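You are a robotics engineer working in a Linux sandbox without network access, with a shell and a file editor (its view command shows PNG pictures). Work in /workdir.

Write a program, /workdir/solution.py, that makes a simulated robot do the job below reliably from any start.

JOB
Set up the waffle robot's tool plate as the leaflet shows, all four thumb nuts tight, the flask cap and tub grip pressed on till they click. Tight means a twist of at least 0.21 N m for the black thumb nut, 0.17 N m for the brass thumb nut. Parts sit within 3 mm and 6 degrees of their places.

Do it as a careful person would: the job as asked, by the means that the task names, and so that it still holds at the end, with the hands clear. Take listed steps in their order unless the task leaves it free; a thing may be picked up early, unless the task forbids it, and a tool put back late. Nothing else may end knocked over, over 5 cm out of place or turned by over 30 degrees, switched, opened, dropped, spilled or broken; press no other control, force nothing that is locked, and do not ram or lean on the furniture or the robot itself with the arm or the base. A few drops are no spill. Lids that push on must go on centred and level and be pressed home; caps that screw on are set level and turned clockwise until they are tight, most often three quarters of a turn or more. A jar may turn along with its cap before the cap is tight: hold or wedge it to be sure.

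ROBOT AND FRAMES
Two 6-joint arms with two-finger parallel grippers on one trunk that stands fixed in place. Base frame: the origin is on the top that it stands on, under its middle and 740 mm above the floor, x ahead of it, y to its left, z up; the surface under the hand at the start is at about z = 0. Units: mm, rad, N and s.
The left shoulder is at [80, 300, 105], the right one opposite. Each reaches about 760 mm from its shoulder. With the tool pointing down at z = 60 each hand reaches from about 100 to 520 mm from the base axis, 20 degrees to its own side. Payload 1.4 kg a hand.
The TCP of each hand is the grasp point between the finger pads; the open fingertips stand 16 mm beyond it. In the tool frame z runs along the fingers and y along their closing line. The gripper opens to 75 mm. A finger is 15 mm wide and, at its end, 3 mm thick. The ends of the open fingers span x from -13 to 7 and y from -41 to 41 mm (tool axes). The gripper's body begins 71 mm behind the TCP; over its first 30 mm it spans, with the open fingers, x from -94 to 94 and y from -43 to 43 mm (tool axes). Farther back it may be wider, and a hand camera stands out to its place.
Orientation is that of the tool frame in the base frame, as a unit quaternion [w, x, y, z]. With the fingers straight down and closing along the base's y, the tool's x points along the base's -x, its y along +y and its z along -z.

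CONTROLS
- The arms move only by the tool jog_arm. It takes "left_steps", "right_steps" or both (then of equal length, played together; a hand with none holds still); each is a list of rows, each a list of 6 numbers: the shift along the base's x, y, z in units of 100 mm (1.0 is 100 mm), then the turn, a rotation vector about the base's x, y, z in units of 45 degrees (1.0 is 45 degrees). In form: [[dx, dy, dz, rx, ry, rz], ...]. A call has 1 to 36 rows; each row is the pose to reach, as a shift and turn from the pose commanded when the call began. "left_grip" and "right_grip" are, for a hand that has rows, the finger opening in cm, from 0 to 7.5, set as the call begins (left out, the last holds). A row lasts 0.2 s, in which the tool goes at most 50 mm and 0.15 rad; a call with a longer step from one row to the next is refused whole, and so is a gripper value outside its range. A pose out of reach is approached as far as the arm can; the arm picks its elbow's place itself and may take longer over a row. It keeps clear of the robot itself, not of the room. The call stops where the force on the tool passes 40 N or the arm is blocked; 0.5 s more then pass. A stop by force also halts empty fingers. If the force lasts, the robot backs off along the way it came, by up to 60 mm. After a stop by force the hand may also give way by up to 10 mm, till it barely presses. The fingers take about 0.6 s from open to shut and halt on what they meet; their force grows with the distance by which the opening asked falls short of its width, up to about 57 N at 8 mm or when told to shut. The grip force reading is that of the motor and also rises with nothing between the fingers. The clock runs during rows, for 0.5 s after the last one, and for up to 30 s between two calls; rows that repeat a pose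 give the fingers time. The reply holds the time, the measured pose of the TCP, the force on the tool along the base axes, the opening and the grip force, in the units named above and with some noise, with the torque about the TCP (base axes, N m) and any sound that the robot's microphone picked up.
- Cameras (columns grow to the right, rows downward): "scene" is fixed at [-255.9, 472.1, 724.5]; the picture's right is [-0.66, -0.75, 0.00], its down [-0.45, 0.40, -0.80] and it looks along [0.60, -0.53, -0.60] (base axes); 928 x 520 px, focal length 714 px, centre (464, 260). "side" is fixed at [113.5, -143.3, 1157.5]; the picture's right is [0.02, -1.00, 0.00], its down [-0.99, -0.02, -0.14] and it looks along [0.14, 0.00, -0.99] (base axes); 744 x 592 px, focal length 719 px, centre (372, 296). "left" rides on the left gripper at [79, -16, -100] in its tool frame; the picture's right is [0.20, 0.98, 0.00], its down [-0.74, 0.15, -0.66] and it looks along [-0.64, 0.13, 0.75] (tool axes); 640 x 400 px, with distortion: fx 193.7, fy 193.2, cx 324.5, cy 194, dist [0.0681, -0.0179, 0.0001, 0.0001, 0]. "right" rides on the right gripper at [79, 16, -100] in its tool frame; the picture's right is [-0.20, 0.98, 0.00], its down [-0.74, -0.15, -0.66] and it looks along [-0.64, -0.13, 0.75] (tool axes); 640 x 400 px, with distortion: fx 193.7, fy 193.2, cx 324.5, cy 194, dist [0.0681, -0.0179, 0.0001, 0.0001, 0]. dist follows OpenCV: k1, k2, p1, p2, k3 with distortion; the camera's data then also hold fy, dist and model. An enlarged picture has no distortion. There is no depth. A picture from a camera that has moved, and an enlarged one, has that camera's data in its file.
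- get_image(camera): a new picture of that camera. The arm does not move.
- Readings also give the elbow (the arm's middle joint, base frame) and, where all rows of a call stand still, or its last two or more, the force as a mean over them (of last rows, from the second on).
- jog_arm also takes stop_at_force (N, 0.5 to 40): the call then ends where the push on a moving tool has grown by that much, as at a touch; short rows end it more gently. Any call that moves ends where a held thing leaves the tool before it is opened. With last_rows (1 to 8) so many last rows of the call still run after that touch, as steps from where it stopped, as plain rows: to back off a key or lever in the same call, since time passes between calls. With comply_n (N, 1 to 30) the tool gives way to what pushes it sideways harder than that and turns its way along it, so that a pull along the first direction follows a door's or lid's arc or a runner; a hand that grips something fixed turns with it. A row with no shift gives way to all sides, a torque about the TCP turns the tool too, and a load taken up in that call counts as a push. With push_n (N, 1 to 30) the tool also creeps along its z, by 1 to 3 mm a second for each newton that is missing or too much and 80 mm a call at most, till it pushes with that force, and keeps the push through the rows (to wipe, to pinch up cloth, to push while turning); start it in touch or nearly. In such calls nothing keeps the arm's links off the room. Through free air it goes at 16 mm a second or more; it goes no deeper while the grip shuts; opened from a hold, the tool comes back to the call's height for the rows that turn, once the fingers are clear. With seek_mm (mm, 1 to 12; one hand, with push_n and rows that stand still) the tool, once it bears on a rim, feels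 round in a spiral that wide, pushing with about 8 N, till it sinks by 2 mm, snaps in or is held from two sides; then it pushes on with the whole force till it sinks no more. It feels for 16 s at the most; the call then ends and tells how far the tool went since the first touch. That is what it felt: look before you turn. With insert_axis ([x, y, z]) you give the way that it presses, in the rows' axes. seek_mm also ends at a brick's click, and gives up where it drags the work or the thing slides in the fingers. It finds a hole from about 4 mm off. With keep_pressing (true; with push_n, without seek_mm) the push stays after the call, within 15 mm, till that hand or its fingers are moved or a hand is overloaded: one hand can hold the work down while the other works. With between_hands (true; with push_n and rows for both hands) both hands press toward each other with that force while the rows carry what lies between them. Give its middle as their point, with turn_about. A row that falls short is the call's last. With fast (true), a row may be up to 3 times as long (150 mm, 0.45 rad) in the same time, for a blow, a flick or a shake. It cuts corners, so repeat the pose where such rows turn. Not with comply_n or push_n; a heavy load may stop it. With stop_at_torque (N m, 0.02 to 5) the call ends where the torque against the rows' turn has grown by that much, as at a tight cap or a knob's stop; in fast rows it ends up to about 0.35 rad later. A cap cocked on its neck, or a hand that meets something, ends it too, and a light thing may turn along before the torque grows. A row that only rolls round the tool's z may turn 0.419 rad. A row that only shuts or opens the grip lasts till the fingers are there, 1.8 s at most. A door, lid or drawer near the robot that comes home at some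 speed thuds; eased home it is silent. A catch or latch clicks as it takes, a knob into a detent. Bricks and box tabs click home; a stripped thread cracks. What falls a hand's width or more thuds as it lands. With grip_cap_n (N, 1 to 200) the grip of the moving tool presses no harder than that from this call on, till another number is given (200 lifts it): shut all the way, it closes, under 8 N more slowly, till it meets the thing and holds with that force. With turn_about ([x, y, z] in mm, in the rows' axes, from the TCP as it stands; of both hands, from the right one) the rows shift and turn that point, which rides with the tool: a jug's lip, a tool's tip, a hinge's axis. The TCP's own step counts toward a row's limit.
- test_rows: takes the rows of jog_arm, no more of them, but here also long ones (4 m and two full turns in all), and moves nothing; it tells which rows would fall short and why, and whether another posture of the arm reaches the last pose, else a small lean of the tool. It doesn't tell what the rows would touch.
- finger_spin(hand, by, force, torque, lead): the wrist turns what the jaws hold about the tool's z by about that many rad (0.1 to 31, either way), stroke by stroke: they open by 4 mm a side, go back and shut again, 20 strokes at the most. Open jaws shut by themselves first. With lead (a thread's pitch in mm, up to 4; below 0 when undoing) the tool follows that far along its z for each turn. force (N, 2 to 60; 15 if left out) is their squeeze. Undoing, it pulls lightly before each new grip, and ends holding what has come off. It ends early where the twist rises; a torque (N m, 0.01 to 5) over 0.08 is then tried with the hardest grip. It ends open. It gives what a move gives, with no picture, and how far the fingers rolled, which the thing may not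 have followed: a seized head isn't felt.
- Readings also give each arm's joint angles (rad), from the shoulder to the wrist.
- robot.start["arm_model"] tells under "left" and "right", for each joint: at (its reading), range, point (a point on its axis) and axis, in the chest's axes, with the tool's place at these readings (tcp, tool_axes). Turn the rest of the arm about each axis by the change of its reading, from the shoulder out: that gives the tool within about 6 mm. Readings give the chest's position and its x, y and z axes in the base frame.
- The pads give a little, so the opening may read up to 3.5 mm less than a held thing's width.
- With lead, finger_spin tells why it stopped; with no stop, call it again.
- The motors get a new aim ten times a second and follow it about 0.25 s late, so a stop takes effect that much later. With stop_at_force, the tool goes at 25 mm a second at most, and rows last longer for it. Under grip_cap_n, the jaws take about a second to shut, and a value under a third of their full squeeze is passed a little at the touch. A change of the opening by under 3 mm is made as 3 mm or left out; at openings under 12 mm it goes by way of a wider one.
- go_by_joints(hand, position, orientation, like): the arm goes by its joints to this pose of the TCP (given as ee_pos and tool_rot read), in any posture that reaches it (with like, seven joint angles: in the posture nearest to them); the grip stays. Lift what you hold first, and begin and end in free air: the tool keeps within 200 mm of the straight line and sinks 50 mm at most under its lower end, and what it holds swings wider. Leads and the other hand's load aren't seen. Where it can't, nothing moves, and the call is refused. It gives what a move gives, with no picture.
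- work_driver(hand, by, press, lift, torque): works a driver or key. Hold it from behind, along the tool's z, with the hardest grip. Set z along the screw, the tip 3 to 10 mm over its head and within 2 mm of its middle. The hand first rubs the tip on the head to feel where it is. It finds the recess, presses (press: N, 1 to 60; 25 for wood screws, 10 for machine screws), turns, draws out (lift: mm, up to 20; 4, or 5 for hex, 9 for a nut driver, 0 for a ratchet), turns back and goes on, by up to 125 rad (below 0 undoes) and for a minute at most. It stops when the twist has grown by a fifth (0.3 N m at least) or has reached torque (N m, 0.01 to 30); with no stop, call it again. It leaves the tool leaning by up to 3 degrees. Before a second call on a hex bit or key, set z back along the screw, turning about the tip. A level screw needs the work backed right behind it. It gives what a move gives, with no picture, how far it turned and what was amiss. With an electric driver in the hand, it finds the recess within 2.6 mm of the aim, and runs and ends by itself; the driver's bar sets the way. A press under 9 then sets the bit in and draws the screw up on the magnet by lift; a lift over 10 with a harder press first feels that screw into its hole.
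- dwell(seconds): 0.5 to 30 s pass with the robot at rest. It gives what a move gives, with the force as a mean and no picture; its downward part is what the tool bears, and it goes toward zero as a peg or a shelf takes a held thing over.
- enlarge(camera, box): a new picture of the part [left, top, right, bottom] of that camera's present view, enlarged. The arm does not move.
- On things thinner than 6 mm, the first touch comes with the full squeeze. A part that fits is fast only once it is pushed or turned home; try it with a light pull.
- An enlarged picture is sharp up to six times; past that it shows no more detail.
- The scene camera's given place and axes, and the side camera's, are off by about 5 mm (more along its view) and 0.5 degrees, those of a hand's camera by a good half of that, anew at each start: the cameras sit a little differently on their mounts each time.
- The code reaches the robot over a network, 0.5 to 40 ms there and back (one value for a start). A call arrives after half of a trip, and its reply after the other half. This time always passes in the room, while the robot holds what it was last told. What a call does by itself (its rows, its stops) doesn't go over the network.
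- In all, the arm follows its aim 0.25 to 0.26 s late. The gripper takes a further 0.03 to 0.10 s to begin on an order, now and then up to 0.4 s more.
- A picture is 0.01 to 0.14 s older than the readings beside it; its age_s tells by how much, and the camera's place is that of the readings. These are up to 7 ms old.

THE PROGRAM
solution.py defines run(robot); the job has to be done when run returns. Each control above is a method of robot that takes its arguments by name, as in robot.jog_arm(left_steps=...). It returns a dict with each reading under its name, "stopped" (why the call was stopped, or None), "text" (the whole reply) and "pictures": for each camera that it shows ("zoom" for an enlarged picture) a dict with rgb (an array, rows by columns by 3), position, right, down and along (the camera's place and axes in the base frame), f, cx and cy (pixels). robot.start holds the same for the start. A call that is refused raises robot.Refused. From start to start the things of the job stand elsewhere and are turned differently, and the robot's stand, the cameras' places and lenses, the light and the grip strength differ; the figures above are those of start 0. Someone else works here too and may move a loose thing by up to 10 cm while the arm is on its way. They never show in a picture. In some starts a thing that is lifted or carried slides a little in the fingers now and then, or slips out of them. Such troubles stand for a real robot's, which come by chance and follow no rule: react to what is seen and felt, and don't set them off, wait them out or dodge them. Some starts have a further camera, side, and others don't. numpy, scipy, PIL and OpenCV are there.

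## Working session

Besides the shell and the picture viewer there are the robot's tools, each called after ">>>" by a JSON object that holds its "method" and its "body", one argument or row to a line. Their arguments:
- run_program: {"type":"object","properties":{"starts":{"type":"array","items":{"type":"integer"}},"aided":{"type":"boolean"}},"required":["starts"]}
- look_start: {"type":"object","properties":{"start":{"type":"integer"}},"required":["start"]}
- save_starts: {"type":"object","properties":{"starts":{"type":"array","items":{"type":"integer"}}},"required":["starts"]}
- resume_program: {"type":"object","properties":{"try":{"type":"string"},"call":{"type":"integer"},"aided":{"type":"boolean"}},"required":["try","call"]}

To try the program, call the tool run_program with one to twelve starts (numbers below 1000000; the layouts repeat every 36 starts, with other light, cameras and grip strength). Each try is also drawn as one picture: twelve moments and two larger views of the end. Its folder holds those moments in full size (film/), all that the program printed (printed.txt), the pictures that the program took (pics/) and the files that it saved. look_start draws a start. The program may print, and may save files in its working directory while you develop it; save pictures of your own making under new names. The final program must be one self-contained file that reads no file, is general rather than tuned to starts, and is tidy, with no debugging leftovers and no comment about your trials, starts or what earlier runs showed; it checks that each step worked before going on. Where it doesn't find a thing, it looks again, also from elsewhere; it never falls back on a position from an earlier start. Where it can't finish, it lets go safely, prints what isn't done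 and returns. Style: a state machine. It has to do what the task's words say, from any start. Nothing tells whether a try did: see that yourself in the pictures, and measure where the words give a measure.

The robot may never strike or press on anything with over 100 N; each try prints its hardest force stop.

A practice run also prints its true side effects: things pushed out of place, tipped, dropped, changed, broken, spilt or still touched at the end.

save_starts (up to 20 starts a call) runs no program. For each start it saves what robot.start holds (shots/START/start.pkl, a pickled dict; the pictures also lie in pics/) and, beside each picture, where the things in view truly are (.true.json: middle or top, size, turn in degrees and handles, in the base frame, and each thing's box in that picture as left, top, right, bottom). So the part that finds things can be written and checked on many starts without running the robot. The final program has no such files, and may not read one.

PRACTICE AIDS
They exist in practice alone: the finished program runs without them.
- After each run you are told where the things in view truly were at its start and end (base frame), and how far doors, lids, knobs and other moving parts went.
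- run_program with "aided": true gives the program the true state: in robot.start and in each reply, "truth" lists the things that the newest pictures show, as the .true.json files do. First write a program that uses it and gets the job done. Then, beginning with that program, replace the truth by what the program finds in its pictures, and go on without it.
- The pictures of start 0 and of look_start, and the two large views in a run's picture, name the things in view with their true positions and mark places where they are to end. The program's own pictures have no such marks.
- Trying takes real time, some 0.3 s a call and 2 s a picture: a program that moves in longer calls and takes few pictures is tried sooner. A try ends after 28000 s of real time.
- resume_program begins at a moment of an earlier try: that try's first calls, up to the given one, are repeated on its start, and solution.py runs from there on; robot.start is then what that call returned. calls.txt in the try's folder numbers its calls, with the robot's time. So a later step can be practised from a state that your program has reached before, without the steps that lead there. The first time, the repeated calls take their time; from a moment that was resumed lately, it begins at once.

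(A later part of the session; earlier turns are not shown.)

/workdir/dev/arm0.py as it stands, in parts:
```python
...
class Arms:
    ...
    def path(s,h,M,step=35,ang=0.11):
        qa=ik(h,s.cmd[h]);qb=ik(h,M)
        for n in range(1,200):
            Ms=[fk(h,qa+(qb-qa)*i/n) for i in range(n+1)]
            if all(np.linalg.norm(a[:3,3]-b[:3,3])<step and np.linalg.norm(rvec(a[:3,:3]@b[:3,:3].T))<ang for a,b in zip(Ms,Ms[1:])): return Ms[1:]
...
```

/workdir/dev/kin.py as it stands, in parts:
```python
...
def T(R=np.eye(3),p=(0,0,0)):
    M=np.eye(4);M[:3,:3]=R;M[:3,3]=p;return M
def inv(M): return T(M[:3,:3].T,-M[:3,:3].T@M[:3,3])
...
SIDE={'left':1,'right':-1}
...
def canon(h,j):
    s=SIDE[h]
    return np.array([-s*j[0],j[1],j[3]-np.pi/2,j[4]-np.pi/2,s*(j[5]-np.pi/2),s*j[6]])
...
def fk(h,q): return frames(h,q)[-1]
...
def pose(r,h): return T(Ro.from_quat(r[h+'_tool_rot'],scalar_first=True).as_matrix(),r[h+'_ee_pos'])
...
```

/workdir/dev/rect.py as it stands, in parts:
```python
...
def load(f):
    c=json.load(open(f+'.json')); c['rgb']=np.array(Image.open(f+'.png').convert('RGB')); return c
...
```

```bash
cd /workdir; cat dev/arm0.py; cat dev/cal0.py; cat dev/hand0.py; cat dev/fit0.py; cat solution.py; ls shots/0 shots/0/pics; head -c 2500 shots/0/pics/*scene.true.json
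```

```text
import numpy as np, pickle
from kin import *
class Arms:
    def __init__(s,robot):
        s.r=robot; s.last=robot.start; s.cmd={h:pose(robot.start,h) for h in SIDE}; s.log=[]
    def rows(s,h,Ms):
        C=s.cmd[h]
        return [list(map(float,np.r_[(M[:3,3]-C[:3,3])/100,rvec(M[:3,:3]@C[:3,:3].T)/(np.pi/4)])) for M in Ms]
    def jog(s,h,Ms,grip=None,**k):
        a={h+'_steps':s.rows(h,Ms)}
        if grip is not None: a[h+'_grip']=grip/10
        r=s.r.jog_arm(**a,**k); s.last=r; s.cmd[h]=Ms[-1]
        if r['stopped'] or 'out of reach' in r['text']: print('!!',r['stopped'],r['text'])
        return r
    def path(s,h,M,step=35,ang=0.11):
        qa=ik(h,s.cmd[h]);qb=ik(h,M)
        for n in range(1,200):
            Ms=[fk(h,qa+(qb-qa)*i/n) for i in range(n+1)]
            if all(np.linalg.norm(a[:3,3]-b[:3,3])<step and np.linalg.norm(rvec(a[:3,:3]@b[:3,:3].T))<ang for a,b in zip(Ms,Ms[1:])): return Ms[1:]
    def line(s,h,M,step=35,ang=0.11):
        A=s.cmd[h];d=M[:3,3]-A[:3,3];w=rvec(M[:3,:3]@A[:3,:3].T)
        n=int(max(np.linalg.norm(d)/step,np.linalg.norm(w)/ang))+1
        return [T(rot(w*i/n)@A[:3,:3],A[:3,3]+d*i/n) for i in range(1,n+1)]
    def go(s,h,M,grip=None,hold=1):
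        Ms=s.path(h,M)+[M]*hold
        while Ms:
            r=s.jog(h,Ms[:30],grip);Ms=Ms[30:]
        return r
    def q(s,h): return canon(h,s.last[h+'_joint angles'])
    def snap(s,cam,box=None,**k):
        r=s.r.get_image(camera=cam) if box is None else s.r.enlarge(camera=cam,box=box)
        p=list(r['pictures'].values())[0]
        s.log.append(dict(cam=cam,pic=p,read={k:v for k,v in s.last.items() if k not in('pictures','text')},cmd=dict(s.cmd),**k)); return p
    def save(s,f='log.pkl'): pickle.dump(s.log,open(f,'wb'))
import pickle,sys
from kin import *
np.set_printoptions(precision=2,suppress=True,linewidth=200)
AX=[2,1,1,1,0,2]
def torques(F):
    pts=[(apply1(F[1],(0,0,132)),1.2),(apply1(F[2],(120,0,50)),1.0),(F[3][:3,3],.4),(F[4][:3,3],.4),(apply1(F[5],(-10,0,-70)),.7)]
    first=[1,2,3,4,5];t=np.zeros(6)
    for (p,m),f in zip(pts,first):
        for j in range(f+1): t[j]+=F[j][:3,AX[j]]@np.cross(p-F[j][:3,3],(0,0,-9.81*m))/1000
    return t
def apply1(M,p): return M[:3,:3]@np.array(p,float)+M[:3,3]
def cols(e):
    h=e['h'];F=frames(h,e['q']);c=e['read'][:3,3];tq=torques(F)
    def r(a,p): return np.r_[np.cross(a,c-p),a]*np.pi/180
    def t(a): return np.r_[a,0,0,0]
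    Jq=[r(F[j][:3,AX[j]],F[j][:3,3]) for j in range(6)]
    lag=np.degrees(ik(h,e['cmd'])-e['q'])
    B=np.array([60,300*SIDE[h],0.]);I=np.eye(3);Rt=F[-1][:3,:3]
    return dict(off=Jq,baseT=[t(a) for a in I],baseR=[r(a,B) for a in I[:2]],camT=[t(a) for a in Rt.T],camR=[r(a,e['given'][:3,3]) for a in Rt.T[:2]],
      flex=[Jq[j]*tq[j] for j in (1,2,3,4)],play=[Jq[j]*np.tanh(lag[j]/.05) for j in range(6)],lag=[Jq[j]*lag[j] for j in range(6)],gain=[Jq[j]*e['q'][j] for j in range(6)],
      gplay=[Jq[j]*np.tanh(tq[j]/.05) for j in (2,3,4,5)],
      link=[t(F[1][:3,2]),t(F[2][:3,0]),t(F[3][:3,2])],skew=[r(F[1][:3,0],F[1][:3,3]),r(F[1][:3,2],F[1][:3,3]),r(F[2][:3,0],F[2][:3,3]),r(F[2][:3,2],F[2][:3,3]),r(F[3][:3,2],F[3][:3,3]),r(F[4][:3,1],F[4][:3,3])])
if __name__=='__main__':
  for sets in (['off'],['off','camT','camR'],['off','camT','camR','baseT','baseR'],['off','camT','camR','baseT','baseR','flex'],['off','camT','camR','baseT','baseR','play'],['off','camT','camR','baseT','baseR','gain'],['off','camT','camR','baseT','baseR','skew','link'],['off','camT','camR','baseT','baseR','gplay']):
    print(sets)
    for st in (0,14):
        D=pickle.load(open(f'tmp/hand_{st}.pkl','rb'))
        for h in SIDE:
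            E=[e for e in D if e['h']==h and e['inl']>.62];W=np.r_[[1/.3]*3,[1/np.radians(.1)]*3]
            A=np.vstack([np.array([c for s in sets for c in cols(e)[s]]).T*W[:,None] for e in E]);y=[]
            for e in E:
                X=e['cam']@inv(e['given']);c=e['read'][:3,3];y.append(np.r_[apply1(X,c)-c,rvec(X[:3,:3])]*W)
            y=np.concatenate(y);sig=np.concatenate([[{'off':2,'camT':3,'camR':.5,'baseT':5,'baseR':1,'link':3}.get(s,1)]*len(cols(E[0])[s]) for s in sets])
            x=np.linalg.solve(A.T@A+np.diag(1/sig**2),A.T@y);r=((y-A@x).reshape(-1,6)/W).std(0);r[3:]=np.degrees(r[3:])
            print('  ',st,h[0],len(E),r,x if len(sets)<4 or len(sets)==5 else x[-6:])
from fit0 import *
import itertools
run=sys.argv[1];log=pickle.load(open(run+'/log.pkl','rb'))
shapes={n:make(n) for n in D0}
st=int(run.split('start')[1])
if st==0: objs=pickle.load(open('tmp/fit1.pkl','rb'))[1]
else:
    objs=truth_poses(json.load(open(f'shots/{st}/pics/000_scene.true.json'))['things'])
    groups=[[View(e['pic'])] for e in log[:2]]
    bundle(groups,objs,shapes,[20,15,10,8,6,4,3,3,2],obj_sig=(.001,.0001))
    v=groups[1][0];best=[]
    for x in range(300,340,4):
        for y in range(-100,40,4):
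            M=T(Rz(-np.pi/2),(x,y,0));P,Tn,_=visible(v,shapes['plate'],M);uv,t,n,G,fs=normals(v,P,Tn);d,S=sense(v,uv,t,n,3);best.append(((S*np.exp(-d*d/4)).sum(),x,y))
    _,x,y=max(best);objs.append(['plate',T(Rz(-np.pi/2),(x,y,0))]);bundle(groups,objs,shapes,[6,4,3,3,2,2,2]);print(objs[-1][1][:3,3])
def score(v,P,Tn,ws,c,sig):
    g=v.soft(sig);gx=cv2.Sobel(g,-1,1,0)/8*sig;gy=cv2.Sobel(g,-1,0,1)/8*sig;L=g.mean(2)*.05+3
    A=np.dstack([(gx*gx).sum(2),(gx*gy).sum(2)*2,(gy*gy).sum(2)]);A/=(A[...,0]+A[...,2]+L*L)[...,None]
    uv,t,n,G,fs=normals(v,P,Tn);W=np.c_[n[:,0]**2-.5,n[:,0]*n[:,1],n[:,1]**2-.5]
    Rs=Ro.from_rotvec(ws).as_matrix()
    Q=np.einsum('kji,nj->kni',Rs,P-c)+c;u,z=v.project(Q);ok=v.inside(u);k=np.clip(np.round(u),0,[v.w-1,v.h-1]).astype(int)
    return ((A[k[...,1],k[...,0]]*W).sum(2)*ok).sum(1)
out=[]
for h in SIDE:
    es=[e for e in log if e['cam']==h and 'dist' in e['pic']]
    vs=[View(e['pic']) for e in es]
    mask=cv2.dilate((np.percentile([v.rgb.max(2) for v in vs],85,axis=0)<95).astype(np.uint8),np.ones((7,7),np.uint8))
    for e,v in zip(es,vs):
        v.mask=mask;G=v.pose.copy();R0=pose(e['read'],h);c=R0[:3,3]
        def pts():
            L=[visible(v,shapes[n],M) for n,M in objs]
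            keep=[np.arange(0,len(l[0]),max(1,int(5/(2*v.f/np.median(v.project(l[0])[1]))))) if len(l[0]) else np.zeros(0,int) for l in L]
            return np.vstack([l[0][k] for l,k in zip(L,keep)]),np.vstack([l[1][k] for l,k in zip(L,keep)])
        for rng,stp,sig in ((7,1,3),(1,.4,1.5)):
            ws=np.radians(np.array(list(itertools.product(np.arange(-rng,rng+.01,stp),repeat=3))))
            s=score(v,*pts(),ws,c,sig);v.pose=twist(np.r_[0,0,0,ws[s.argmax()]],c)@v.pose
        for R in (8,8,6,6,4,4,3,2,2,2):
            P,Tn=pts();uv,t,n,g,fs=normals(v,P,Tn);d,S=sense(v,uv,t,n,R);w=S*(fs>.25)/(1+(d/(.25*R))**2)
            J=-np.c_[g,np.cross(P-c,g)];H=J.T@(J*w[:,None])+np.diag([.01]*3+[100]*3)
            v.pose=twist(np.linalg.solve(H,J.T@(w*d)),c)@v.pose
        X=v.pose@inv(G);Tt=X@R0;q=canon(h,e['read'][h+'_joint angles'])
        inl=(S*(abs(d)<.7)).sum()/len(d)
        out.append(dict(h=h,q=q,read=R0,cam=v.pose.copy(),given=G,inl=inl,cmd=e['cmd'][h],F=e['read'][h+'_force']))
        print(h[0],np.round(np.degrees(q)).astype(int),'dp',Tt[:3,3]-c,'rot tool',np.degrees(R0[:3,:3].T@rvec(X[:3,:3])),f'{inl:.2f}',len(d))
pickle.dump(out,open(f'tmp/hand_{st}.pkl','wb'))
import json,glob,pickle,copy,sys
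from mod0 import *
from rect import load
from PIL import Image
np.set_printoptions(precision=2,suppress=True,linewidth=200)
def bundle(groups,objs,shapes,reaches,dims=None,free=None,cam_sig=(8,.02),obj_sig=(.5,.01),anchor=None,verbose=False):
    """groups: lists of views that share a camera. objs: [name, pose]."""
    ng,no=len(groups),len(objs);keys=[(n,k) for n in (free or []) for k in dims[n]]
    N=6*ng+3*no+len(keys);tot=np.zeros(N)
    sig=np.r_[np.tile([cam_sig[0]]*3+[cam_sig[1]]*3,ng),np.concatenate([np.array([obj_sig[0],obj_sig[0],obj_sig[1]])*(30 if o[0] in('plate','grip','stand') and obj_sig[0]>.01 else 1) for o in objs]),np.full(len(keys),2.)]
    for reach in reaches:
        H=np.diag(1/sig**2);b=-tot/sig**2;st=[]
        alt={}
        for n,k in keys:
            for e in (1e-3,-1e-3):
                d=dict(dims[n]);d[k]+=e;a=make(n,d)
                if a.E.shape==shapes[n].E.shape and a.S.shape==shapes[n].S.shape: alt[n,k]=(a,e);break
        for gi,g in enumerate(groups):
            for v in g:
                for oi,(n,M) in enumerate(objs):
                    P,Tn,ids=visible(v,shapes[n],M,[(shapes[m],O) for j,(m,O) in enumerate(objs) if j!=oi])
                    if len(P)<8: continue
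                    uv,t,nn,G,fs=normals(v,P,Tn);ppm=v.f/np.median(v.project(P)[1])
                    R=max(2.,reach*ppm);d,S=sense(v,uv,t,nn,R)
                    w=S*(fs>.25)/(1+(d/(.3*R))**2)/(.5**2+(.15*ppm)**2)/4
                    J=np.zeros((len(P),N))
                    J[:,6*gi:6*gi+6]=-np.c_[G,np.cross(P-v.eye,G)]
                    J[:,6*ng+3*oi:6*ng+3*oi+3]=np.c_[G[:,:2],np.cross(P-M[:3,3],G)[:,2]]
                    for ki,(m,k) in enumerate(keys):
                        if m==n and (m,k) in alt:
                            a,e=alt[m,k];J[:,6*ng+3*no+ki]=((apply(M,a.edges(apply(inv(M),v.eye))[0][ids])-P)*G).sum(1)/e
                    H+=J.T@(J*w[:,None]);b+=J.T@(w*d);st.append((w*(d/ppm)**2).sum()/(w.sum()+1e-9))
        x=np.linalg.solve(H,b);tot+=x
        for gi,g in enumerate(groups):
            X=twist(x[6*gi:6*gi+6],g[0].eye.copy())
            for v in g: v.pose=X@v.pose
        for oi,o in enumerate(objs):
            y=x[6*ng+3*oi:6*ng+3*oi+3];o[1]=twist(np.r_[y[:2],0,0,0,y[2]],o[1][:3,3])@o[1]
        for ki,(n,k) in enumerate(keys): dims[n][k]+=x[6*ng+3*no+ki]
        for n in (free or []): shapes[n]=make(n,dims[n])
        if verbose: print(reach,np.sqrt(np.mean(st)))
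    return tot,np.sqrt(np.diag(np.linalg.inv(H))),keys
if __name__=='__main__':
    D='runs/004_start0/pics/'
    groups=[[View(load(D+f'{n:03d}_zoom')) for n in r] for r in (list(range(3,18)),range(19,34))]
    objs=truth_poses(json.load(open('shots/0/pics/000_scene.true.json'))['things'])
    shapes={n:make(n) for n in D0};dims=copy.deepcopy(D0)
    tot,_,_=bundle(groups,objs,shapes,[20,20,15,15,10,10,6,6,4,4,3,2,2,1.5],obj_sig=(.001,.0001),verbose=True)
    print(tot[:12])
    v=groups[1][11];p=v.ground(np.array([(1754-1473)/.66,(998-780)/.66]),10);q=groups[1][14].ground(np.array([(1308-982)/.66,(1258-1170)/.66]),10)
    a=np.arctan2(*(q-p)[[1,0]])-np.arctan2(90,165);objs.append(['plate',T(Rz(a),np.r_[(p+q)[:2]/2,0])])
    p=groups[1][9].ground(np.array([(797-491)/.66,(972-780)/.66]),20);objs.append(['grip',T(Rz(np.radians(-85)),(*p[:2],10))@T(Rx(-np.pi/2))@T(p=(0,0,-13))])
    p=groups[1][10].ground(np.array([(1273-982)/.66,(907-780)/.66]),56);objs.append(['stand',T(Rz(np.radians(-90)),(*p[:2],0))])
    bundle(groups,objs,shapes,[4,4,3,3,2,2])
    tot,sd,keys=bundle(groups,objs,shapes,[3,3,3,2,2,2,2,1.5,1.5,1,1],dims,list(D0),verbose=True)
    for n in dims: print(n,' '.join(f'{k}={v:.1f}'+('?' if sd[-len(keys)+keys.index((n,k))]>.5 else '') for k,v in dims[n].items()))
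    for n,M in objs: print(n,M[:3,3],np.degrees(np.arctan2(M[1,0],M[0,0])))
    pickle.dump((dims,objs,[g[0].pose for g in groups]),open('tmp/fit0.pkl','wb'))
    it=[(shapes[n],M) for n,M in objs]
    for g in groups:
        for i,v in enumerate(g): Image.fromarray(draw(v,it)).save(f'tmp/o_{groups.index(g)}_{i:02d}.png')
import sys,os; sys.path.insert(0,'/workdir/dev')
from arm0 import *
from rect import proj
np.set_printoptions(precision=2,suppress=True,linewidth=200)
def run(robot):
    out=open('out.txt','w')
    def P(*a): print(*a,file=out)
    A=Arms(robot); h='right'
    A.go('left',tool((150,560,150),1.2,0.2))
    c=robot.start['pictures']['scene']; eye=np.array(c['position'])
    def zoom(p,k):
        u,v=proj(c,np.array(p)); A.snap('scene',[u-464/k,v-260/k,u+464/k,v+260/k])
    p=np.array([330,-120,150.]); d=(p-eye)/np.linalg.norm(p-eye)
    for name,ax in (('y',1),('y',-1),('x',1),('x',-1)):
        z=np.array([0,0,-1.]);z-=d*(z@d);z/=np.linalg.norm(z)
        best=None
        for a in np.radians(np.arange(-90,91,10)):
            zz=rot(d*a)@z
            R=np.c_[np.cross(d*ax,zz),d*ax,zz] if name=='y' else np.c_[d*ax,np.cross(zz,d*ax),zz]
            M=T(R,p)
            if reach(h,M,.05) is not None and zz[2]<-.4 and (best is None or abs(a)<best[0]): best=(abs(a),M)
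        P(name,ax,best is not None)
        if best is None: continue
        M=best[1]
        for g in (75,30):
            A.go(h,M,grip=g,hold=4); zoom(p-M[:3,2]*30,6)
            if g==75: zoom(p-M[:3,2]*110,2)
    M=tool((330,-150,60),0.4)
    A.go(h,tool((330,-150,130),0.4))
    A.go(h,M,hold=2)
    for g in (75,50,30,12,0):
        r=A.jog(h,[M]*6,grip=g);P('gap',g,r['right_finger_gap'],r['right_gripper_force']);A.snap(h,[170,80,470,268])
    for ax in range(3):
        for s in (.5,.5,.5,.5,.5,.5,-.5,-.5,-.5,-.5,-.5,-.5,-.5,-.5,.5,.5):
            M=M.copy();M[ax,3]+=s;r=A.jog(h,[M]*2);Q=pose(r,h)
            P('step',ax,s,Q[:3,3]-M[:3,3],np.degrees(rvec(Q[:3,:3]@M[:3,:3].T)),r['right_force'])
    r=robot.dwell(seconds=3);Q=pose(r,h);P('dwell',Q[:3,3]-M[:3,3])
    rng=np.random.default_rng(0)
    for k in range(8):
        M=tool(np.array([330,-150,60])+rng.uniform(-20,20,3),.4+rng.uniform(-.5,.5));r=A.go(h,M);Q=pose(r,h);e0=np.r_[Q[:3,3]-M[:3,3],np.degrees(rvec(Q[:3,:3]@M[:3,:3].T))]
        q=ik(h,M);amp=np.radians([.3,.5,.6,.7,.5,.6])
        r=A.jog(h,[fk(h,q+amp*s) for s in (2,2,-1.6,-1.6,1.3,1.3,-1.1,-1.1,.9,.9,-.7,-.7,.5,.5,0,0)]);Q=pose(r,h)
        P('dither',e0,np.r_[Q[:3,3]-M[:3,3],np.degrees(rvec(Q[:3,:3]@M[:3,:3].T))])
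    M=tool((330,-150,36),0.4);A.go(h,M)
    for k in range(14):
        M=M.copy();M[2,3]-=1.5;r=A.jog(h,[M]*2);Q=pose(r,h);P('down',M[2,3],Q[:3,3],r['right_force'],r['right_moment'],r['stopped'])
        if r['stopped']: break
    M=tool((330,-150,40),0.4);r=A.jog(h,A.line(h,M)+[M]);P(r['text'])
    r=A.jog(h,[M]*15,push_n=15);P(r['text'])
    r=A.jog(h,[M]*3);P(r['text'])
    M2=M.copy();M2[2,3]+=15;r=A.jog(h,[M2]*3);P(r['text'])
    M2=M.copy();M2[2,3]-=20;r=A.jog(h,A.line(h,M2,4),stop_at_force=6);P(r['text'])
    r=A.jog(h,[M2]*3);P(r['text'])
    A.save()
shots/0:
pics
start.pkl

shots/0/pics:
000_left.json
000_left.png
000_left.true.json
000_right.json
000_right.png
000_right.true.json
000_scene.json
000_scene.png
000_scene.true.json
000_side.json
000_side.png
000_side.true.json
{"time_s": 0.0, "things": [{"name": "fork dock", "centre": [314.0, 127.0, 6.0], "size": [70.0, 109.0, 12.0], "yaw": 166.0, "tilt": 0, "foot_top_z": [0.0, 12.0], "box": [346, 372, 429, 428]}, {"name": "flask holder", "centre": [141.0, -54.0, 18.0], "size": [58.0, 113.0, 36.0], "yaw": -163.0, "tilt": 0, "foot_top_z": [0.0, 36.0], "box": [541, 362, 609, 447]}, {"name": "tub cradle", "centre": [271.0, -405.0, 8.0], "size": [58.0, 185.0, 16.0], "yaw": 98.0, "tilt": 0, "foot_top_z": [0.0, 16.0], "box": [602, 238, 697, 297]}, {"name": "fork body", "centre": [505.0, -20.0, 23.0], "size": [60.0, 44.0, 45.0], "yaw": 155.0, "tilt": 0, "foot_top_z": [0.0, 45.0], "box": [370, 272, 404, 308]}, {"name": "fork skewer", "centre": [426.0, 231.0, 6.0], "size": [12.0, 124.0, 12.0], "yaw": -14.0, "tilt": 0, "foot_top_z": [0.0, 12.0], "box": [225, 396, 267, 412]}, {"name": "fork skewer", "centre": [514.0, 221.0, 6.0], "size": [12.0, 124.0, 12.0], "yaw": -39.0, "tilt": 0, "foot_top_z": [0.0, 12.0], "box": [204, 358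, 227, 360]}, {"name": "fork clamp", "centre": [475.0, 112.0, 8.0], "size": [60.0, 36.0, 16.0], "yaw": -95.0, "tilt": 0, "foot_top_z": [0.0, 16.0], "box": [333, 319, 351, 347]}, {"name": "small flask", "centre": [545.0, -540.0, 46.0], "size": [49.0, 49.0, 92.0], "yaw": 49.0, "tilt": 0, "foot_top_z": [0.0, 92.0], "box": [582, 147, 597, 181]}, {"name": "small batter tub", "centre": [212.0, -540.0, 23.0], "size": [50.0, 122.0, 46.0], "yaw": -19.0, "tilt": 0, "foot_top_z": [0.0, 46.0], "box": [691, 215, 771, 256]}, {"name": "corded pull block", "centre": [476.0, -190.0, 16.0], "size": [50.0, 36.0, 32.0], "yaw": -13.0, "tilt": 0, "foot_top_z": [0.0, 32.0], "box": [462, 237, 495, 272]}, {"name": "oil brush", "centre": [542.0, -457.0, 36.0], "size": [30.0, 30.0, 72.0], "yaw": -129.0, "tilt": 0, "foot_top_z": [0.0, 72.0], "box": [551, 159, 564, 196]}, {"name": "black thumb nut", "centre": [479.0, 48.0, 8.0], "size": [28.0, 28.0, 16.0], "yaw": -101.0, "tilt": 0, "foot_top_z": [0.0, 16.0], "box": [352, 308, 371, 325]}, {"name": "black thumb nut", "centre": [216.0, 111.0, 8.0], "size": [28.0, 28.0, 16.0], "yaw": 154.0, "tilt": 0, "foot_top_z": [0.0, 16.0], "box": [426, 429, 449, 452]}, {"name": "black thumb nut", "centre": [158.0, -241.0, 8.0], "size": [28.0, 28.0, 16.0], "yaw": -20.0, "tilt": 0, "foot_top_z": [0.0, 16.0], "box": [637, 330, 658, 348]}, {"name": "brass thumb nut", "centre": [507.0, -111.0, 8.0], "size": [24.0, 24.0, 16.0], "yaw": -60.0, "tilt": 0, "foot_top_z": [0
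```

View /workdir/start0/pics/000_scene.png

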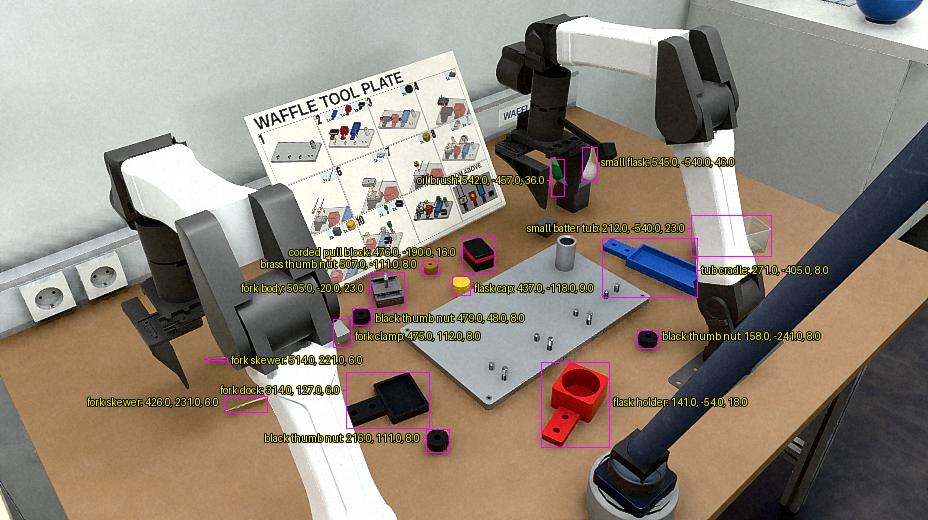

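View /workdir/tmp/scene_4.png

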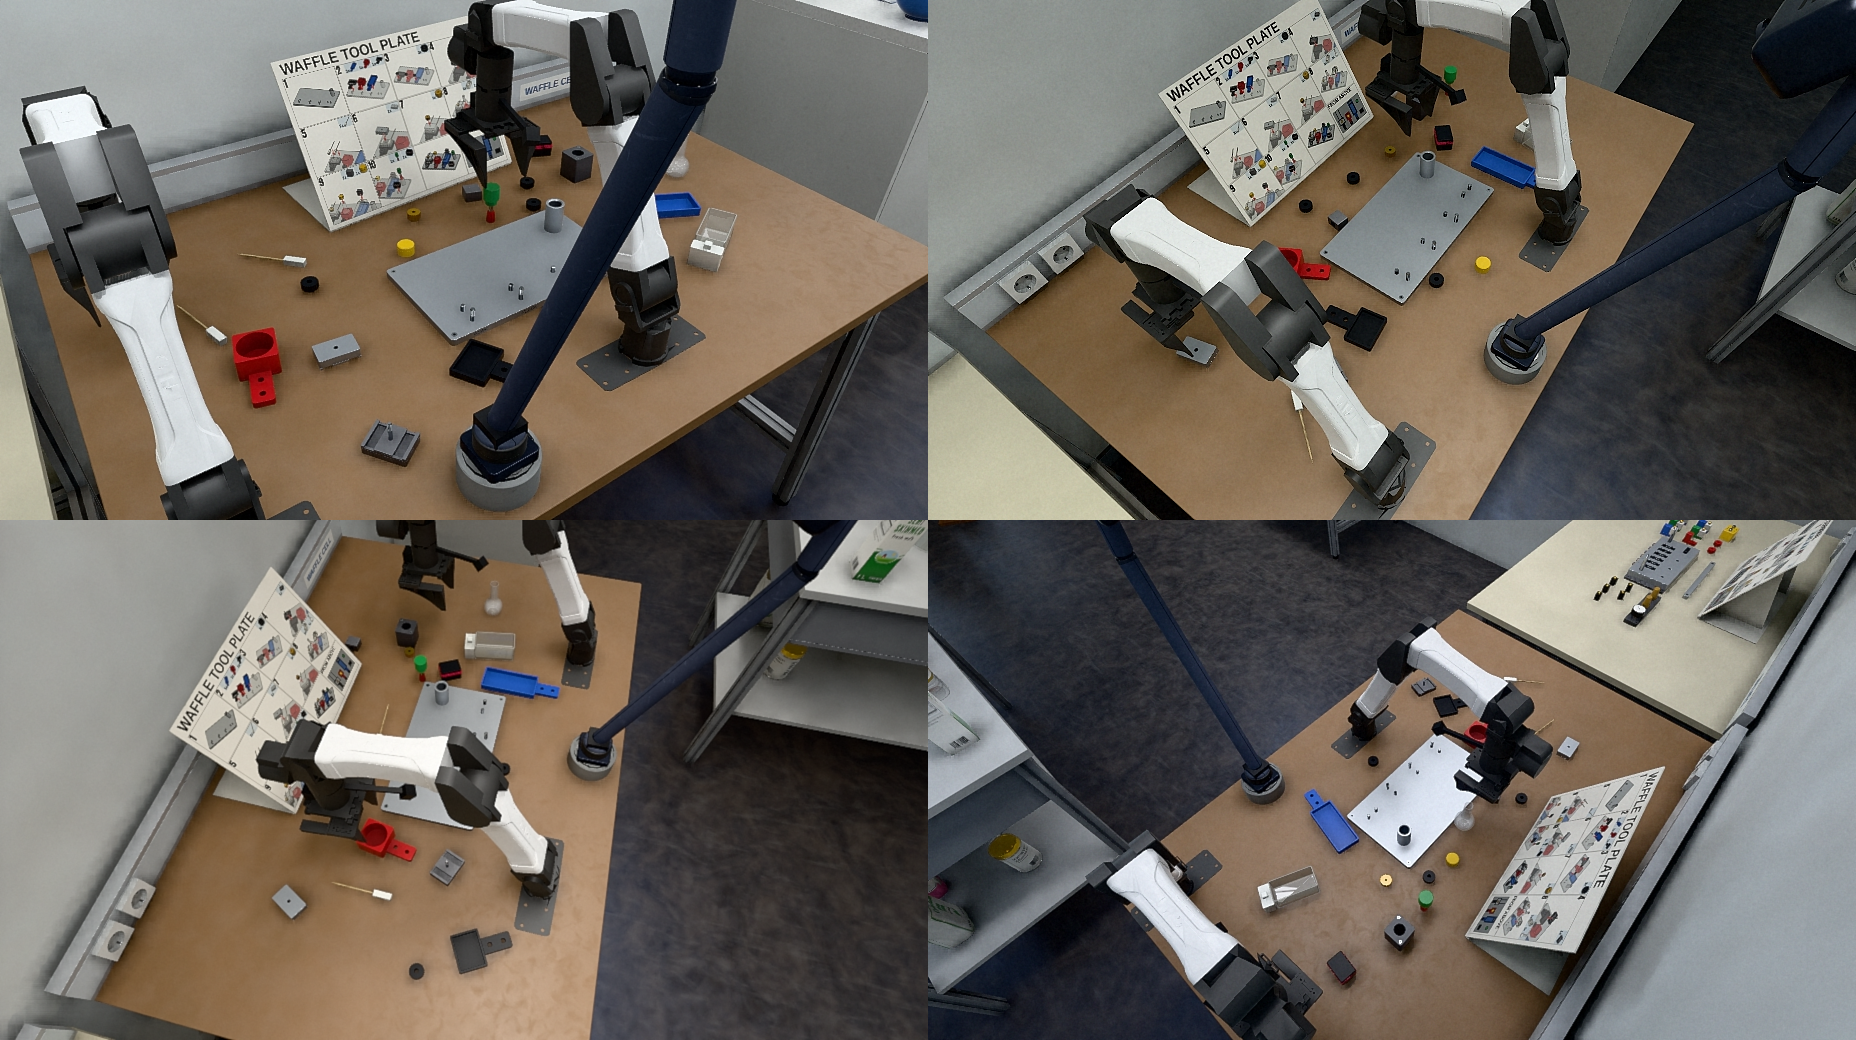

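```bash
cd /workdir; cat tmp/m.py; ls runs/005_start0/pics | head -20; ls runs/006_start0/pics | grep png; python3 - <<'E'
import pickle,numpy as np
d=pickle.load(open('shots/3/start.pkl','rb'))
for k,p in d['pictures'].items():
    print(k,{a:(b if a!='rgb' else b.shape) for a,b in p.items()})
print([k for k in d])
print(d['text'][:1500])
E
python3 tmp/m.py tmp/a.png 2 1.2 shots/0/pics/000_left.png shots/0/pics/000_right.png shots/7/pics/000_left.png shots/7/pics/000_right.png
```

```text
import sys, numpy as np, cv2
from PIL import Image
# usage: m.py out cols scale files...
out,cols,sc=sys.argv[1],int(sys.argv[2]),float(sys.argv[3])
ims=[np.array(Image.open(f).convert('RGB')) for f in sys.argv[4:]]
h=int(max(i.shape[0] for i in ims)*sc); w=int(max(i.shape[1] for i in ims)*sc)
rows=(len(ims)+cols-1)//cols
W=np.zeros((rows*h,cols*w,3),np.uint8)
for k,(i,f) in enumerate(zip(ims,sys.argv[4:])):
    j=cv2.resize(i,None,fx=sc,fy=sc,interpolation=cv2.INTER_AREA)[:h,:w].copy()
    cv2.putText(j,f.split('/')[-1][:-4],(3,14),0,0.45,(255,0,255),1)
    W[k//cols*h:k//cols*h+j.shape[0],k%cols*w:k%cols*w+j.shape[1]]=j
Image.fromarray(W).save(out)
000_left.json
000_left.png
000_right.json
000_right.png
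000_scene.json
000_scene.png
000_side.json
000_side.png
004_scene.json
004_scene.png
005_side.json
005_side.png
008_left.json
008_left.png
009_zoom.json
009_zoom.png
010_zoom.json
010_zoom.png
013_left.json
013_left.png
000_left.png
000_right.png
000_scene.png
000_side.png
004_zoom.png
005_zoom.png
007_zoom.png
010_zoom.png
011_zoom.png
013_zoom.png
017_zoom.png
018_zoom.png
020_zoom.png
025_zoom.png
028_zoom.png
030_zoom.png
032_zoom.png
035_zoom.png
scene {'position': array([-542.7, -950. ,  851.8]), 'right': array([ 0.6533, -0.7571,  0.    ]), 'down': array([-0.4104, -0.3542, -0.8403]), 'along': array([ 0.6362,  0.549 , -0.5421]), 'f': 714.3, 'cx': 464.0, 'cy': 260.0, 'age_s': 0.097, 'rgb': (520, 928, 3)}
right {'position': array([ 320. , -281.3,  230.4]), 'right': array([0.2065, 0.9785, 0.0036]), 'down': array([ 0.7452, -0.1597,  0.6475]), 'along': array([ 0.6342, -0.131 , -0.762 ]), 'f': 193.7, 'cx': 324.5, 'cy': 194.0, 'fy': 193.2, 'dist': array([ 0.0681, -0.0179,  0.0001,  0.0001,  0.    ]), 'model': 'radial', 'age_s': 0.044, 'rgb': (400, 640, 3)}
left {'position': array([318.2, 281.6, 228.6]), 'right': array([-0.2083,  0.978 , -0.005 ]), 'down': array([0.735 , 0.1599, 0.6589]), 'along': array([ 0.6453,  0.1336, -0.7522]), 'f': 193.7, 'cx': 324.5, 'cy': 194.0, 'fy': 193.2, 'dist': array([ 0.0681, -0.0179,  0.0001,  0.0001,  0.    ]), 'model': 'radial', 'age_s': 0.039, 'rgb': (400, 640, 3)}
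side {'position': array([  11.6, -313.2, 1140. ]), 'right': array([ 0.5708, -0.8211,  0.    ]), 'down': array([-0.7765, -0.5398, -0.3251]), 'along': array([ 0.267 ,  0.1856, -0.9457]), 'f': 624.2, 'cx': 372.0, 'cy': 296.0, 'age_s': 0.056, 'rgb': (592, 744, 3)}
['stopped', 'text', 't', 'left_ee_pos', 'left_tool_rot', 'left_force', 'left_moment', 'left_finger_gap', 'left_gripper_force', 'left_joint angles', 'left_elbow', 'right_ee_pos', 'right_tool_rot', 'right_force', 'right_moment', 'right_finger_gap', 'right_gripper_force', 'right_joint angles', 'right_elbow', 'chest position', 'chest axes', 'pictures', 'arm_model']
t: 0.0
left_ee_pos: [398.8, 297.6, 129.1]
left_tool_rot: [0.003, -0.002, 1.0, -0.002]
left_force: [-0.1, 0.6, 0.0]
left_moment: [-0.03, 0.01, 0.0]
left_finger_gap: 75.0
left_gripper_force: 0.0
left_joint angles: [0.005, 0.431, 0.0, 1.281, 1.424, 1.567, 0.007]
left_elbow: [190.0, 299.0, 344.9]
right_ee_pos: [397.1, -297.1, 129.8]
right_tool_rot: [-0.005, 0.003, 1.0, 0.003]
right_force: [1.6, 0.3, -0.1]
right_moment: [0.0, 0.0, 0.02]
right_finger_gap: 75.0
right_gripper_force: 0.2
right_joint angles: [0.003, 0.44, 0.0, 1.269, 1.443, 1.564, 0.01]
right_elbow: [193.1, -299.0, 343.9]
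chest position: [-0.3, -0.1, 105.0]
chest axes: [[1.0, 0.0, 0.0], [0.0, 1.0, 0.0], [0.0, 0.0, 1.0]]
```

View /workdir/tmp/a.png

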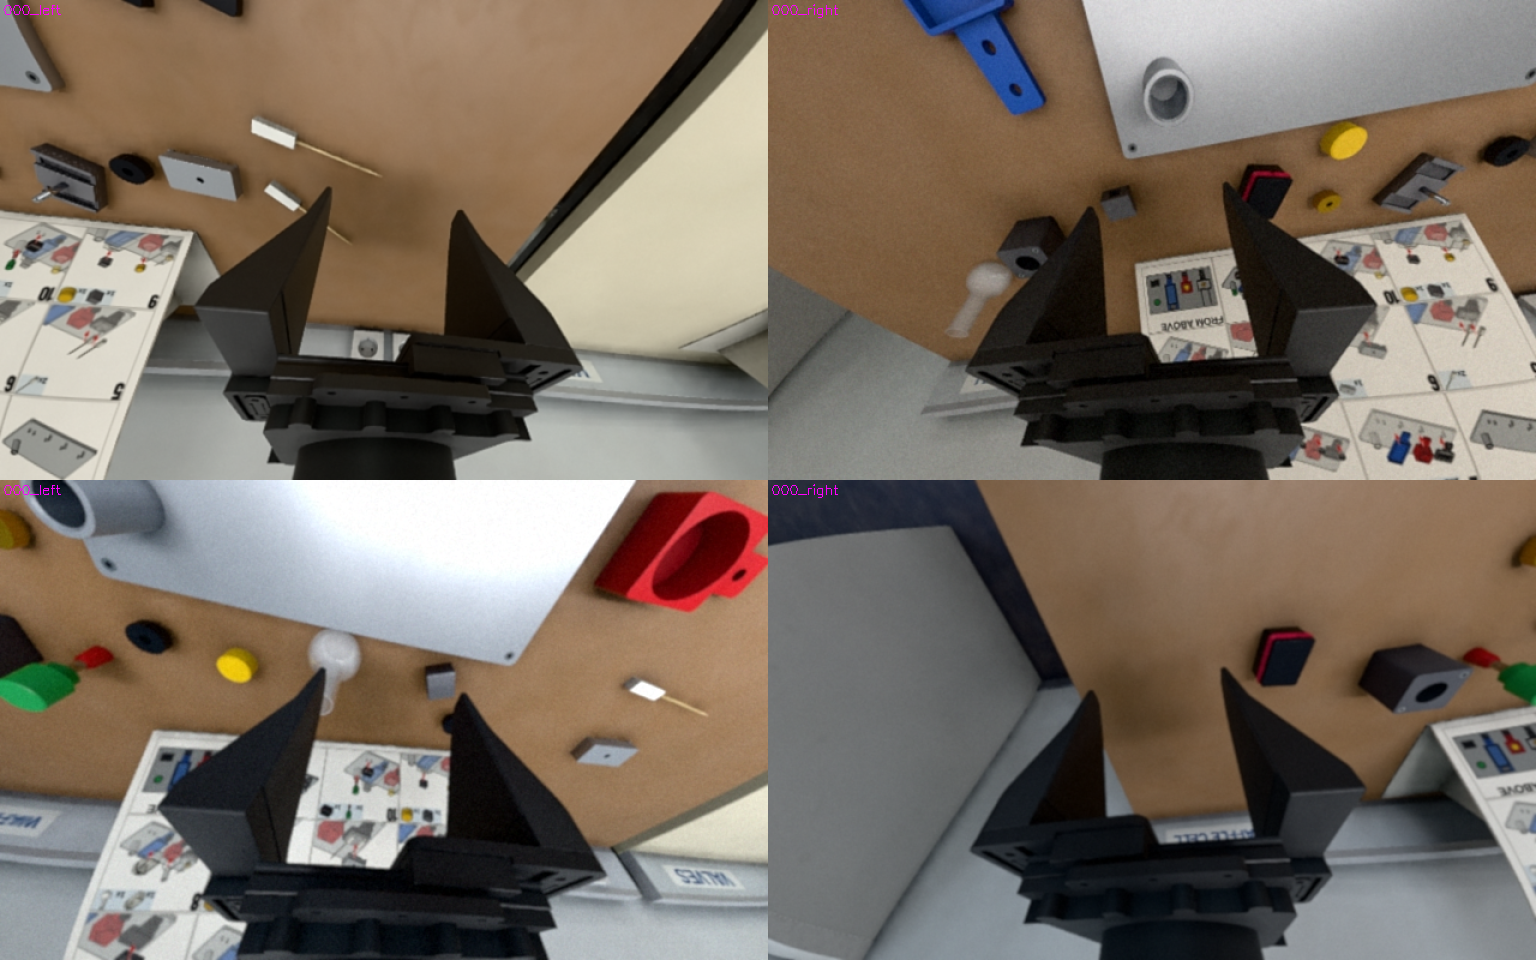

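```bash
cd /workdir; df -h . | tail -1; cat runs/005_start0/calls.txt | grep -i enlarge | head -8; python3 - <<'E'
import pickle,numpy as np,sys
sys.path.insert(0,'dev')
from kin import *
np.set_printoptions(precision=2,suppress=True,linewidth=200)
L=pickle.load(open('runs/005_start0/log.pkl','rb'))
for e in L[2:12]:
    p=e['pic'];print(e['cam'],p['f'],p['cx'],p['cy'],p['rgb'].shape,p.get('age_s'))
import glob
for s in range(20):
    d=pickle.load(open(f'shots/{s}/start.pkl','rb'));o=[]
    for h in SIDE:
        p=d['pictures'][h];C=T(np.array([p['right'],p['down'],p['along']]).T,p['position']);X=inv(pose(d,h))@C
        o.append(np.r_[X[:3,3],X[:3,2]*100,X[:3,0]*100,p['f'],p['cx'],p['cy']])
    if s<6: print(*o,sep='\n')
E
```

```text
/dev/vda        252G  1.8G   80G   3% /
7 12.6 s enlarge
8 12.7 s enlarge
59 90.6 s enlarge
60 90.6 s enlarge
left 193.7 324.5 194.0 (400, 640, 3) 0.016
left 188.7 329.3 190.0 (397, 640, 3) 0.036
left 393.8 328.3 303.3 (397, 640, 3) 0.032
left 193.7 324.5 194.0 (400, 640, 3) 0.019
left 193.7 324.5 194.0 (400, 640, 3) 0.034
left 193.7 324.5 194.0 (400, 640, 3) 0.036
left 193.7 324.5 194.0 (400, 640, 3) 0.034
left 193.7 324.5 194.0 (400, 640, 3) 0.026
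left 193.7 324.5 194.0 (400, 640, 3) 0.018
left 193.7 324.5 194.0 (400, 640, 3) 0.018
[ 78.87 -17.48 -99.55 -64.34  13.35  75.38  20.13  97.95  -0.17 193.7  324.5  194.  ]
[  78.57   16.51 -100.15  -64.22  -13.48   75.47  -20.5    97.87    0.04  193.7   324.5   194.  ]
[ 78.   -15.83 -99.82 -64.31  13.24  75.43  20.23  97.94   0.06 193.7  324.5  194.  ]
[ 79.07  16.08 -99.52 -64.34 -13.41  75.37 -20.25  97.92   0.14 193.7  324.5  194.  ]
[ 78.57 -15.28 -99.64 -64.22  13.39  75.47  20.32  97.91  -0.08 193.7  324.5  194.  ]
[ 78.45  15.38 -99.6  -64.25 -13.12  75.5  -20.14  97.95  -0.13 193.7  324.5  194.  ]
[ 80.07 -16.08 -99.92 -64.13  13.4   75.55  20.44  97.88  -0.02 193.7  324.5  194.  ]
[ 78.2   15.94 -99.73 -64.26 -13.17  75.48 -20.06  97.97   0.02 193.7  324.5  194.  ]
[ 77.6  -15.73 -99.87 -64.23  13.42  75.47  20.25  97.93  -0.18 193.7  324.5  194.  ]
[ 79.23  16.14 -99.56 -64.19 -13.28  75.52 -20.28  97.92  -0.   193.7  324.5  194.  ]
[ 79.67 -16.08 -99.68 -64.53  13.43  75.2   20.41  97.88   0.03 193.7  324.5  194.  ]
[ 78.6   15.93 -99.82 -64.52 -13.21  75.26 -20.1   97.96  -0.06 193.7  324.5  194.  ]
```

```bash
cd /workdir; python3 - <<'E'
import pickle,numpy as np,sys
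sys.path.insert(0,'dev')
from kin import *
np.set_printoptions(precision=2,suppress=True,linewidth=200)
for run in ('005_start0','005_start14'):
  L=pickle.load(open(f'runs/{run}/log.pkl','rb'))
  for h in SIDE:
    o=[];o2=[]
    for e in L:
        if e['cam']!=h: continue
        p=e['pic'];C=T(np.array([p['right'],p['down'],p['along']]).T,p['position']);X=inv(pose(e['read'],h))@C
        o.append(np.r_[X[:3,3],X[:3,2]*100,X[:3,0]*100])
        X=inv(fk(h,canon(h,e['read'][h+'_joint angles'])))@C
        o2.append(np.r_[X[:3,3],X[:3,2]*100,X[:3,0]*100])
    print(run,h,np.mean(o,0),np.std(o,0));print('  fk',np.mean(o2,0),np.std(o2,0))
L=pickle.load(open('runs/006_start0/log.pkl','rb'))
for e in L[-2:]:
    p=e['pic'];print(e['cam'],p['f'],p['cx'],p['cy'],p['rgb'].shape,p.get('age_s'),p['position'],p['along'])
print(L[-1]['read'])
E
grep -n "snap" runs/005_start0/*.py | head
```

```text
005_start0 left [ 78.36 -16.75 -99.61 -64.28  13.18  75.46  20.11  97.96   0.01] [0.55 0.62 0.19 0.08 0.08 0.07 0.07 0.01 0.12]
  fk [ 78.35 -16.72 -99.68 -64.28  13.21  75.45  20.15  97.95   0.02] [0.55 0.62 0.25 0.08 0.09 0.07 0.08 0.02 0.08]
005_start0 right [ 78.56  16.57 -99.66 -64.28 -13.46  75.41 -20.48  97.88   0.01] [0.29 0.27 0.15 0.07 0.1  0.06 0.07 0.02 0.1 ]
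  fk [ 78.59  16.54 -99.67 -64.29 -13.43  75.41 -20.48  97.88  -0.03] [0.23 0.33 0.23 0.06 0.06 0.05 0.06 0.01 0.07]
005_start14 left [ 79.39 -16.55 -99.93 -64.25  13.34  75.45  20.38  97.9    0.04] [0.35 0.69 0.16 0.08 0.08 0.07 0.06 0.01 0.09]
  fk [ 79.37 -16.49 -99.9  -64.27  13.32  75.45  20.36  97.91   0.06] [0.39 0.68 0.28 0.09 0.12 0.07 0.07 0.01 0.13]
005_start14 right [ 78.77  16.07 -99.7  -64.24 -13.25  75.48 -20.25  97.93  -0.04] [0.3  0.21 0.17 0.05 0.09 0.05 0.09 0.02 0.12]
  fk [ 78.76  16.02 -99.71 -64.2  -13.25  75.52 -20.25  97.93  -0.03] [0.3  0.22 0.24 0.07 0.08 0.06 0.07 0.01 0.11]
right 414.5 328.9 239.5 (397, 640, 3) 0.026 [ 251.4 -164.7  161.1] [ 0.64  0.12 -0.76]
right 414.5 328.9 239.5 (397, 640, 3) 0.028 [ 251.4 -164.8  161.2] [ 0.64  0.12 -0.76]
{'stopped': None, 't': 39.0, 'left_ee_pos': [149.5, 559.1, 149.1], 'left_tool_rot': [0.08, -0.563, 0.821, 0.057], 'left_force': [-0.4, 0.0, 0.4], 'left_mean force': [0.03, 0.13, 0.14], 'left_moment': [0.01, 0.02, 0.03], 'left_finger_gap': 75.0, 'left_gripper_force': 0.0, 'left_joint angles': [-1.236, -0.003, 0.0, 1.717, 1.23, 1.567, -0.031], 'left_elbow': [65.9, 318.0, 369.0], 'right_ee_pos': [330.0, -149.9, 61.1], 'right_tool_rot': [-0.002, -0.198, 0.98, 0.0], 'right_force': [0.6, 0.1, 0.3], 'right_mean force': [0.28, -0.11, -0.2], 'right_moment': [0.0, -0.02, -0.01], 'right_finger_gap': 0.0, 'right_gripper_force': 43.7, 'right_joint angles': [0.494, 0.335, 0.0, 1.688, 1.122, 1.571, 0.096], 'right_elbow': [154.0, -248.9, 353.9], "right joints allow a turn about the tool's z of": [1.92, -2.269], 'chest position': [0.0, -0.1, 104.9], 'chest axes': [[1.0, 0.0, 0.0], [0.0, 1.0, 0.0], [0.0, 0.0, 1.0]]}
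12:    for cam in ('scene','side'): A.snap(cam)
24:            A.snap(h)
26:                A.snap(h,[0,0,640,400]);A.snap(h,[160,40,480,240])
```

```bash
cd /workdir; mkdir -p src; python3 - <<'E'
import pickle,numpy as np,sys
sys.path.insert(0,'dev')
from kin import *
np.set_printoptions(precision=4,suppress=True,linewidth=200)
Mi=np.diag([1,-1,1,1.]);o=[]
def rel(p,Tt,h):
    C=T(np.array([p['right'],p['down'],p['along']]).T,p['position']);X=inv(Tt)@C
    if h=='left': X=Mi@X@np.diag([-1,1,1,1.])
    return np.r_[X[:3,3],X[:3,0],X[:3,2]]
for s in range(20):
    d=pickle.load(open(f'shots/{s}/start.pkl','rb'))
    for h in SIDE: o.append(rel(d['pictures'][h],pose(d,h),h))
print(np.mean(o,0),np.std(o,0))
o=[]
for run in ('005_start0','005_start14','006_start0'):
  for e in pickle.load(open(f'runs/{run}/log.pkl','rb')):
    if e['cam'] in SIDE: o.append(rel(e['pic'],pose(e['read'],e['cam']),e['cam']))
print(np.mean(o,0),np.median(o,0),np.std(o,0))
for q in ([30,0,-10,-5,20,90],[30,0,-10,-5,-20,90],[10,0,-10,-5,20,-90],[10,0,-10,-5,-20,-90],[0,-30,10,-5,0,0],[0,-45,35,-5,0,0]):
    M=fk('right',np.radians(q));print(q,M[:3,3].round(),(M@[79,16,-100,1])[:3].round(),(M[:3,:3]@[-.34,-.07,.94]).round(2))
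E
```

```text
[ 78.6499  16.1371 -99.7095  -0.2027   0.9792   0.0005  -0.6428  -0.1334   0.7543] [0.6498 0.6145 0.1794 0.0011 0.0002 0.0011 0.0009 0.0011 0.0008]
[ 78.7621  16.5018 -99.7272  -0.2032   0.9791  -0.0002  -0.6427  -0.1332   0.7545] [ 78.7422  16.481  -99.7239  -0.2034   0.9791  -0.0001  -0.6427  -0.1331   0.7544] [0.5357 0.5475 0.2022 0.0016 0.0003 0.0011 0.0007 0.0014 0.0007]
[30, 0, -10, -5, 20, 90] [ 324. -129.  234.] [ 350. -240.  294.] [-0.09  0.69 -0.72]
[30, 0, -10, -5, -20, 90] [ 375. -232.  263.] [ 354. -290.  375.] [ 0.28  0.16 -0.95]
[10, 0, -10, -5, 20, -90] [ 345. -150.  263.] [ 322. -113.  384.] [ 0.19  0.04 -0.98]
[10, 0, -10, -5, -20, -90] [ 372. -261.  234.] [ 352. -154.  302.] [ 0.24 -0.61 -0.76]
[0, -30, 10, -5, 0, 0] [ 219. -300.  237.] [ 106. -284.  295.] [ 0.71 -0.07 -0.71]
[0, -45, 35, -5, 0, 0] [ 144. -300.  150.] [  42. -284.  226.] [ 0.57 -0.07 -0.82]
```

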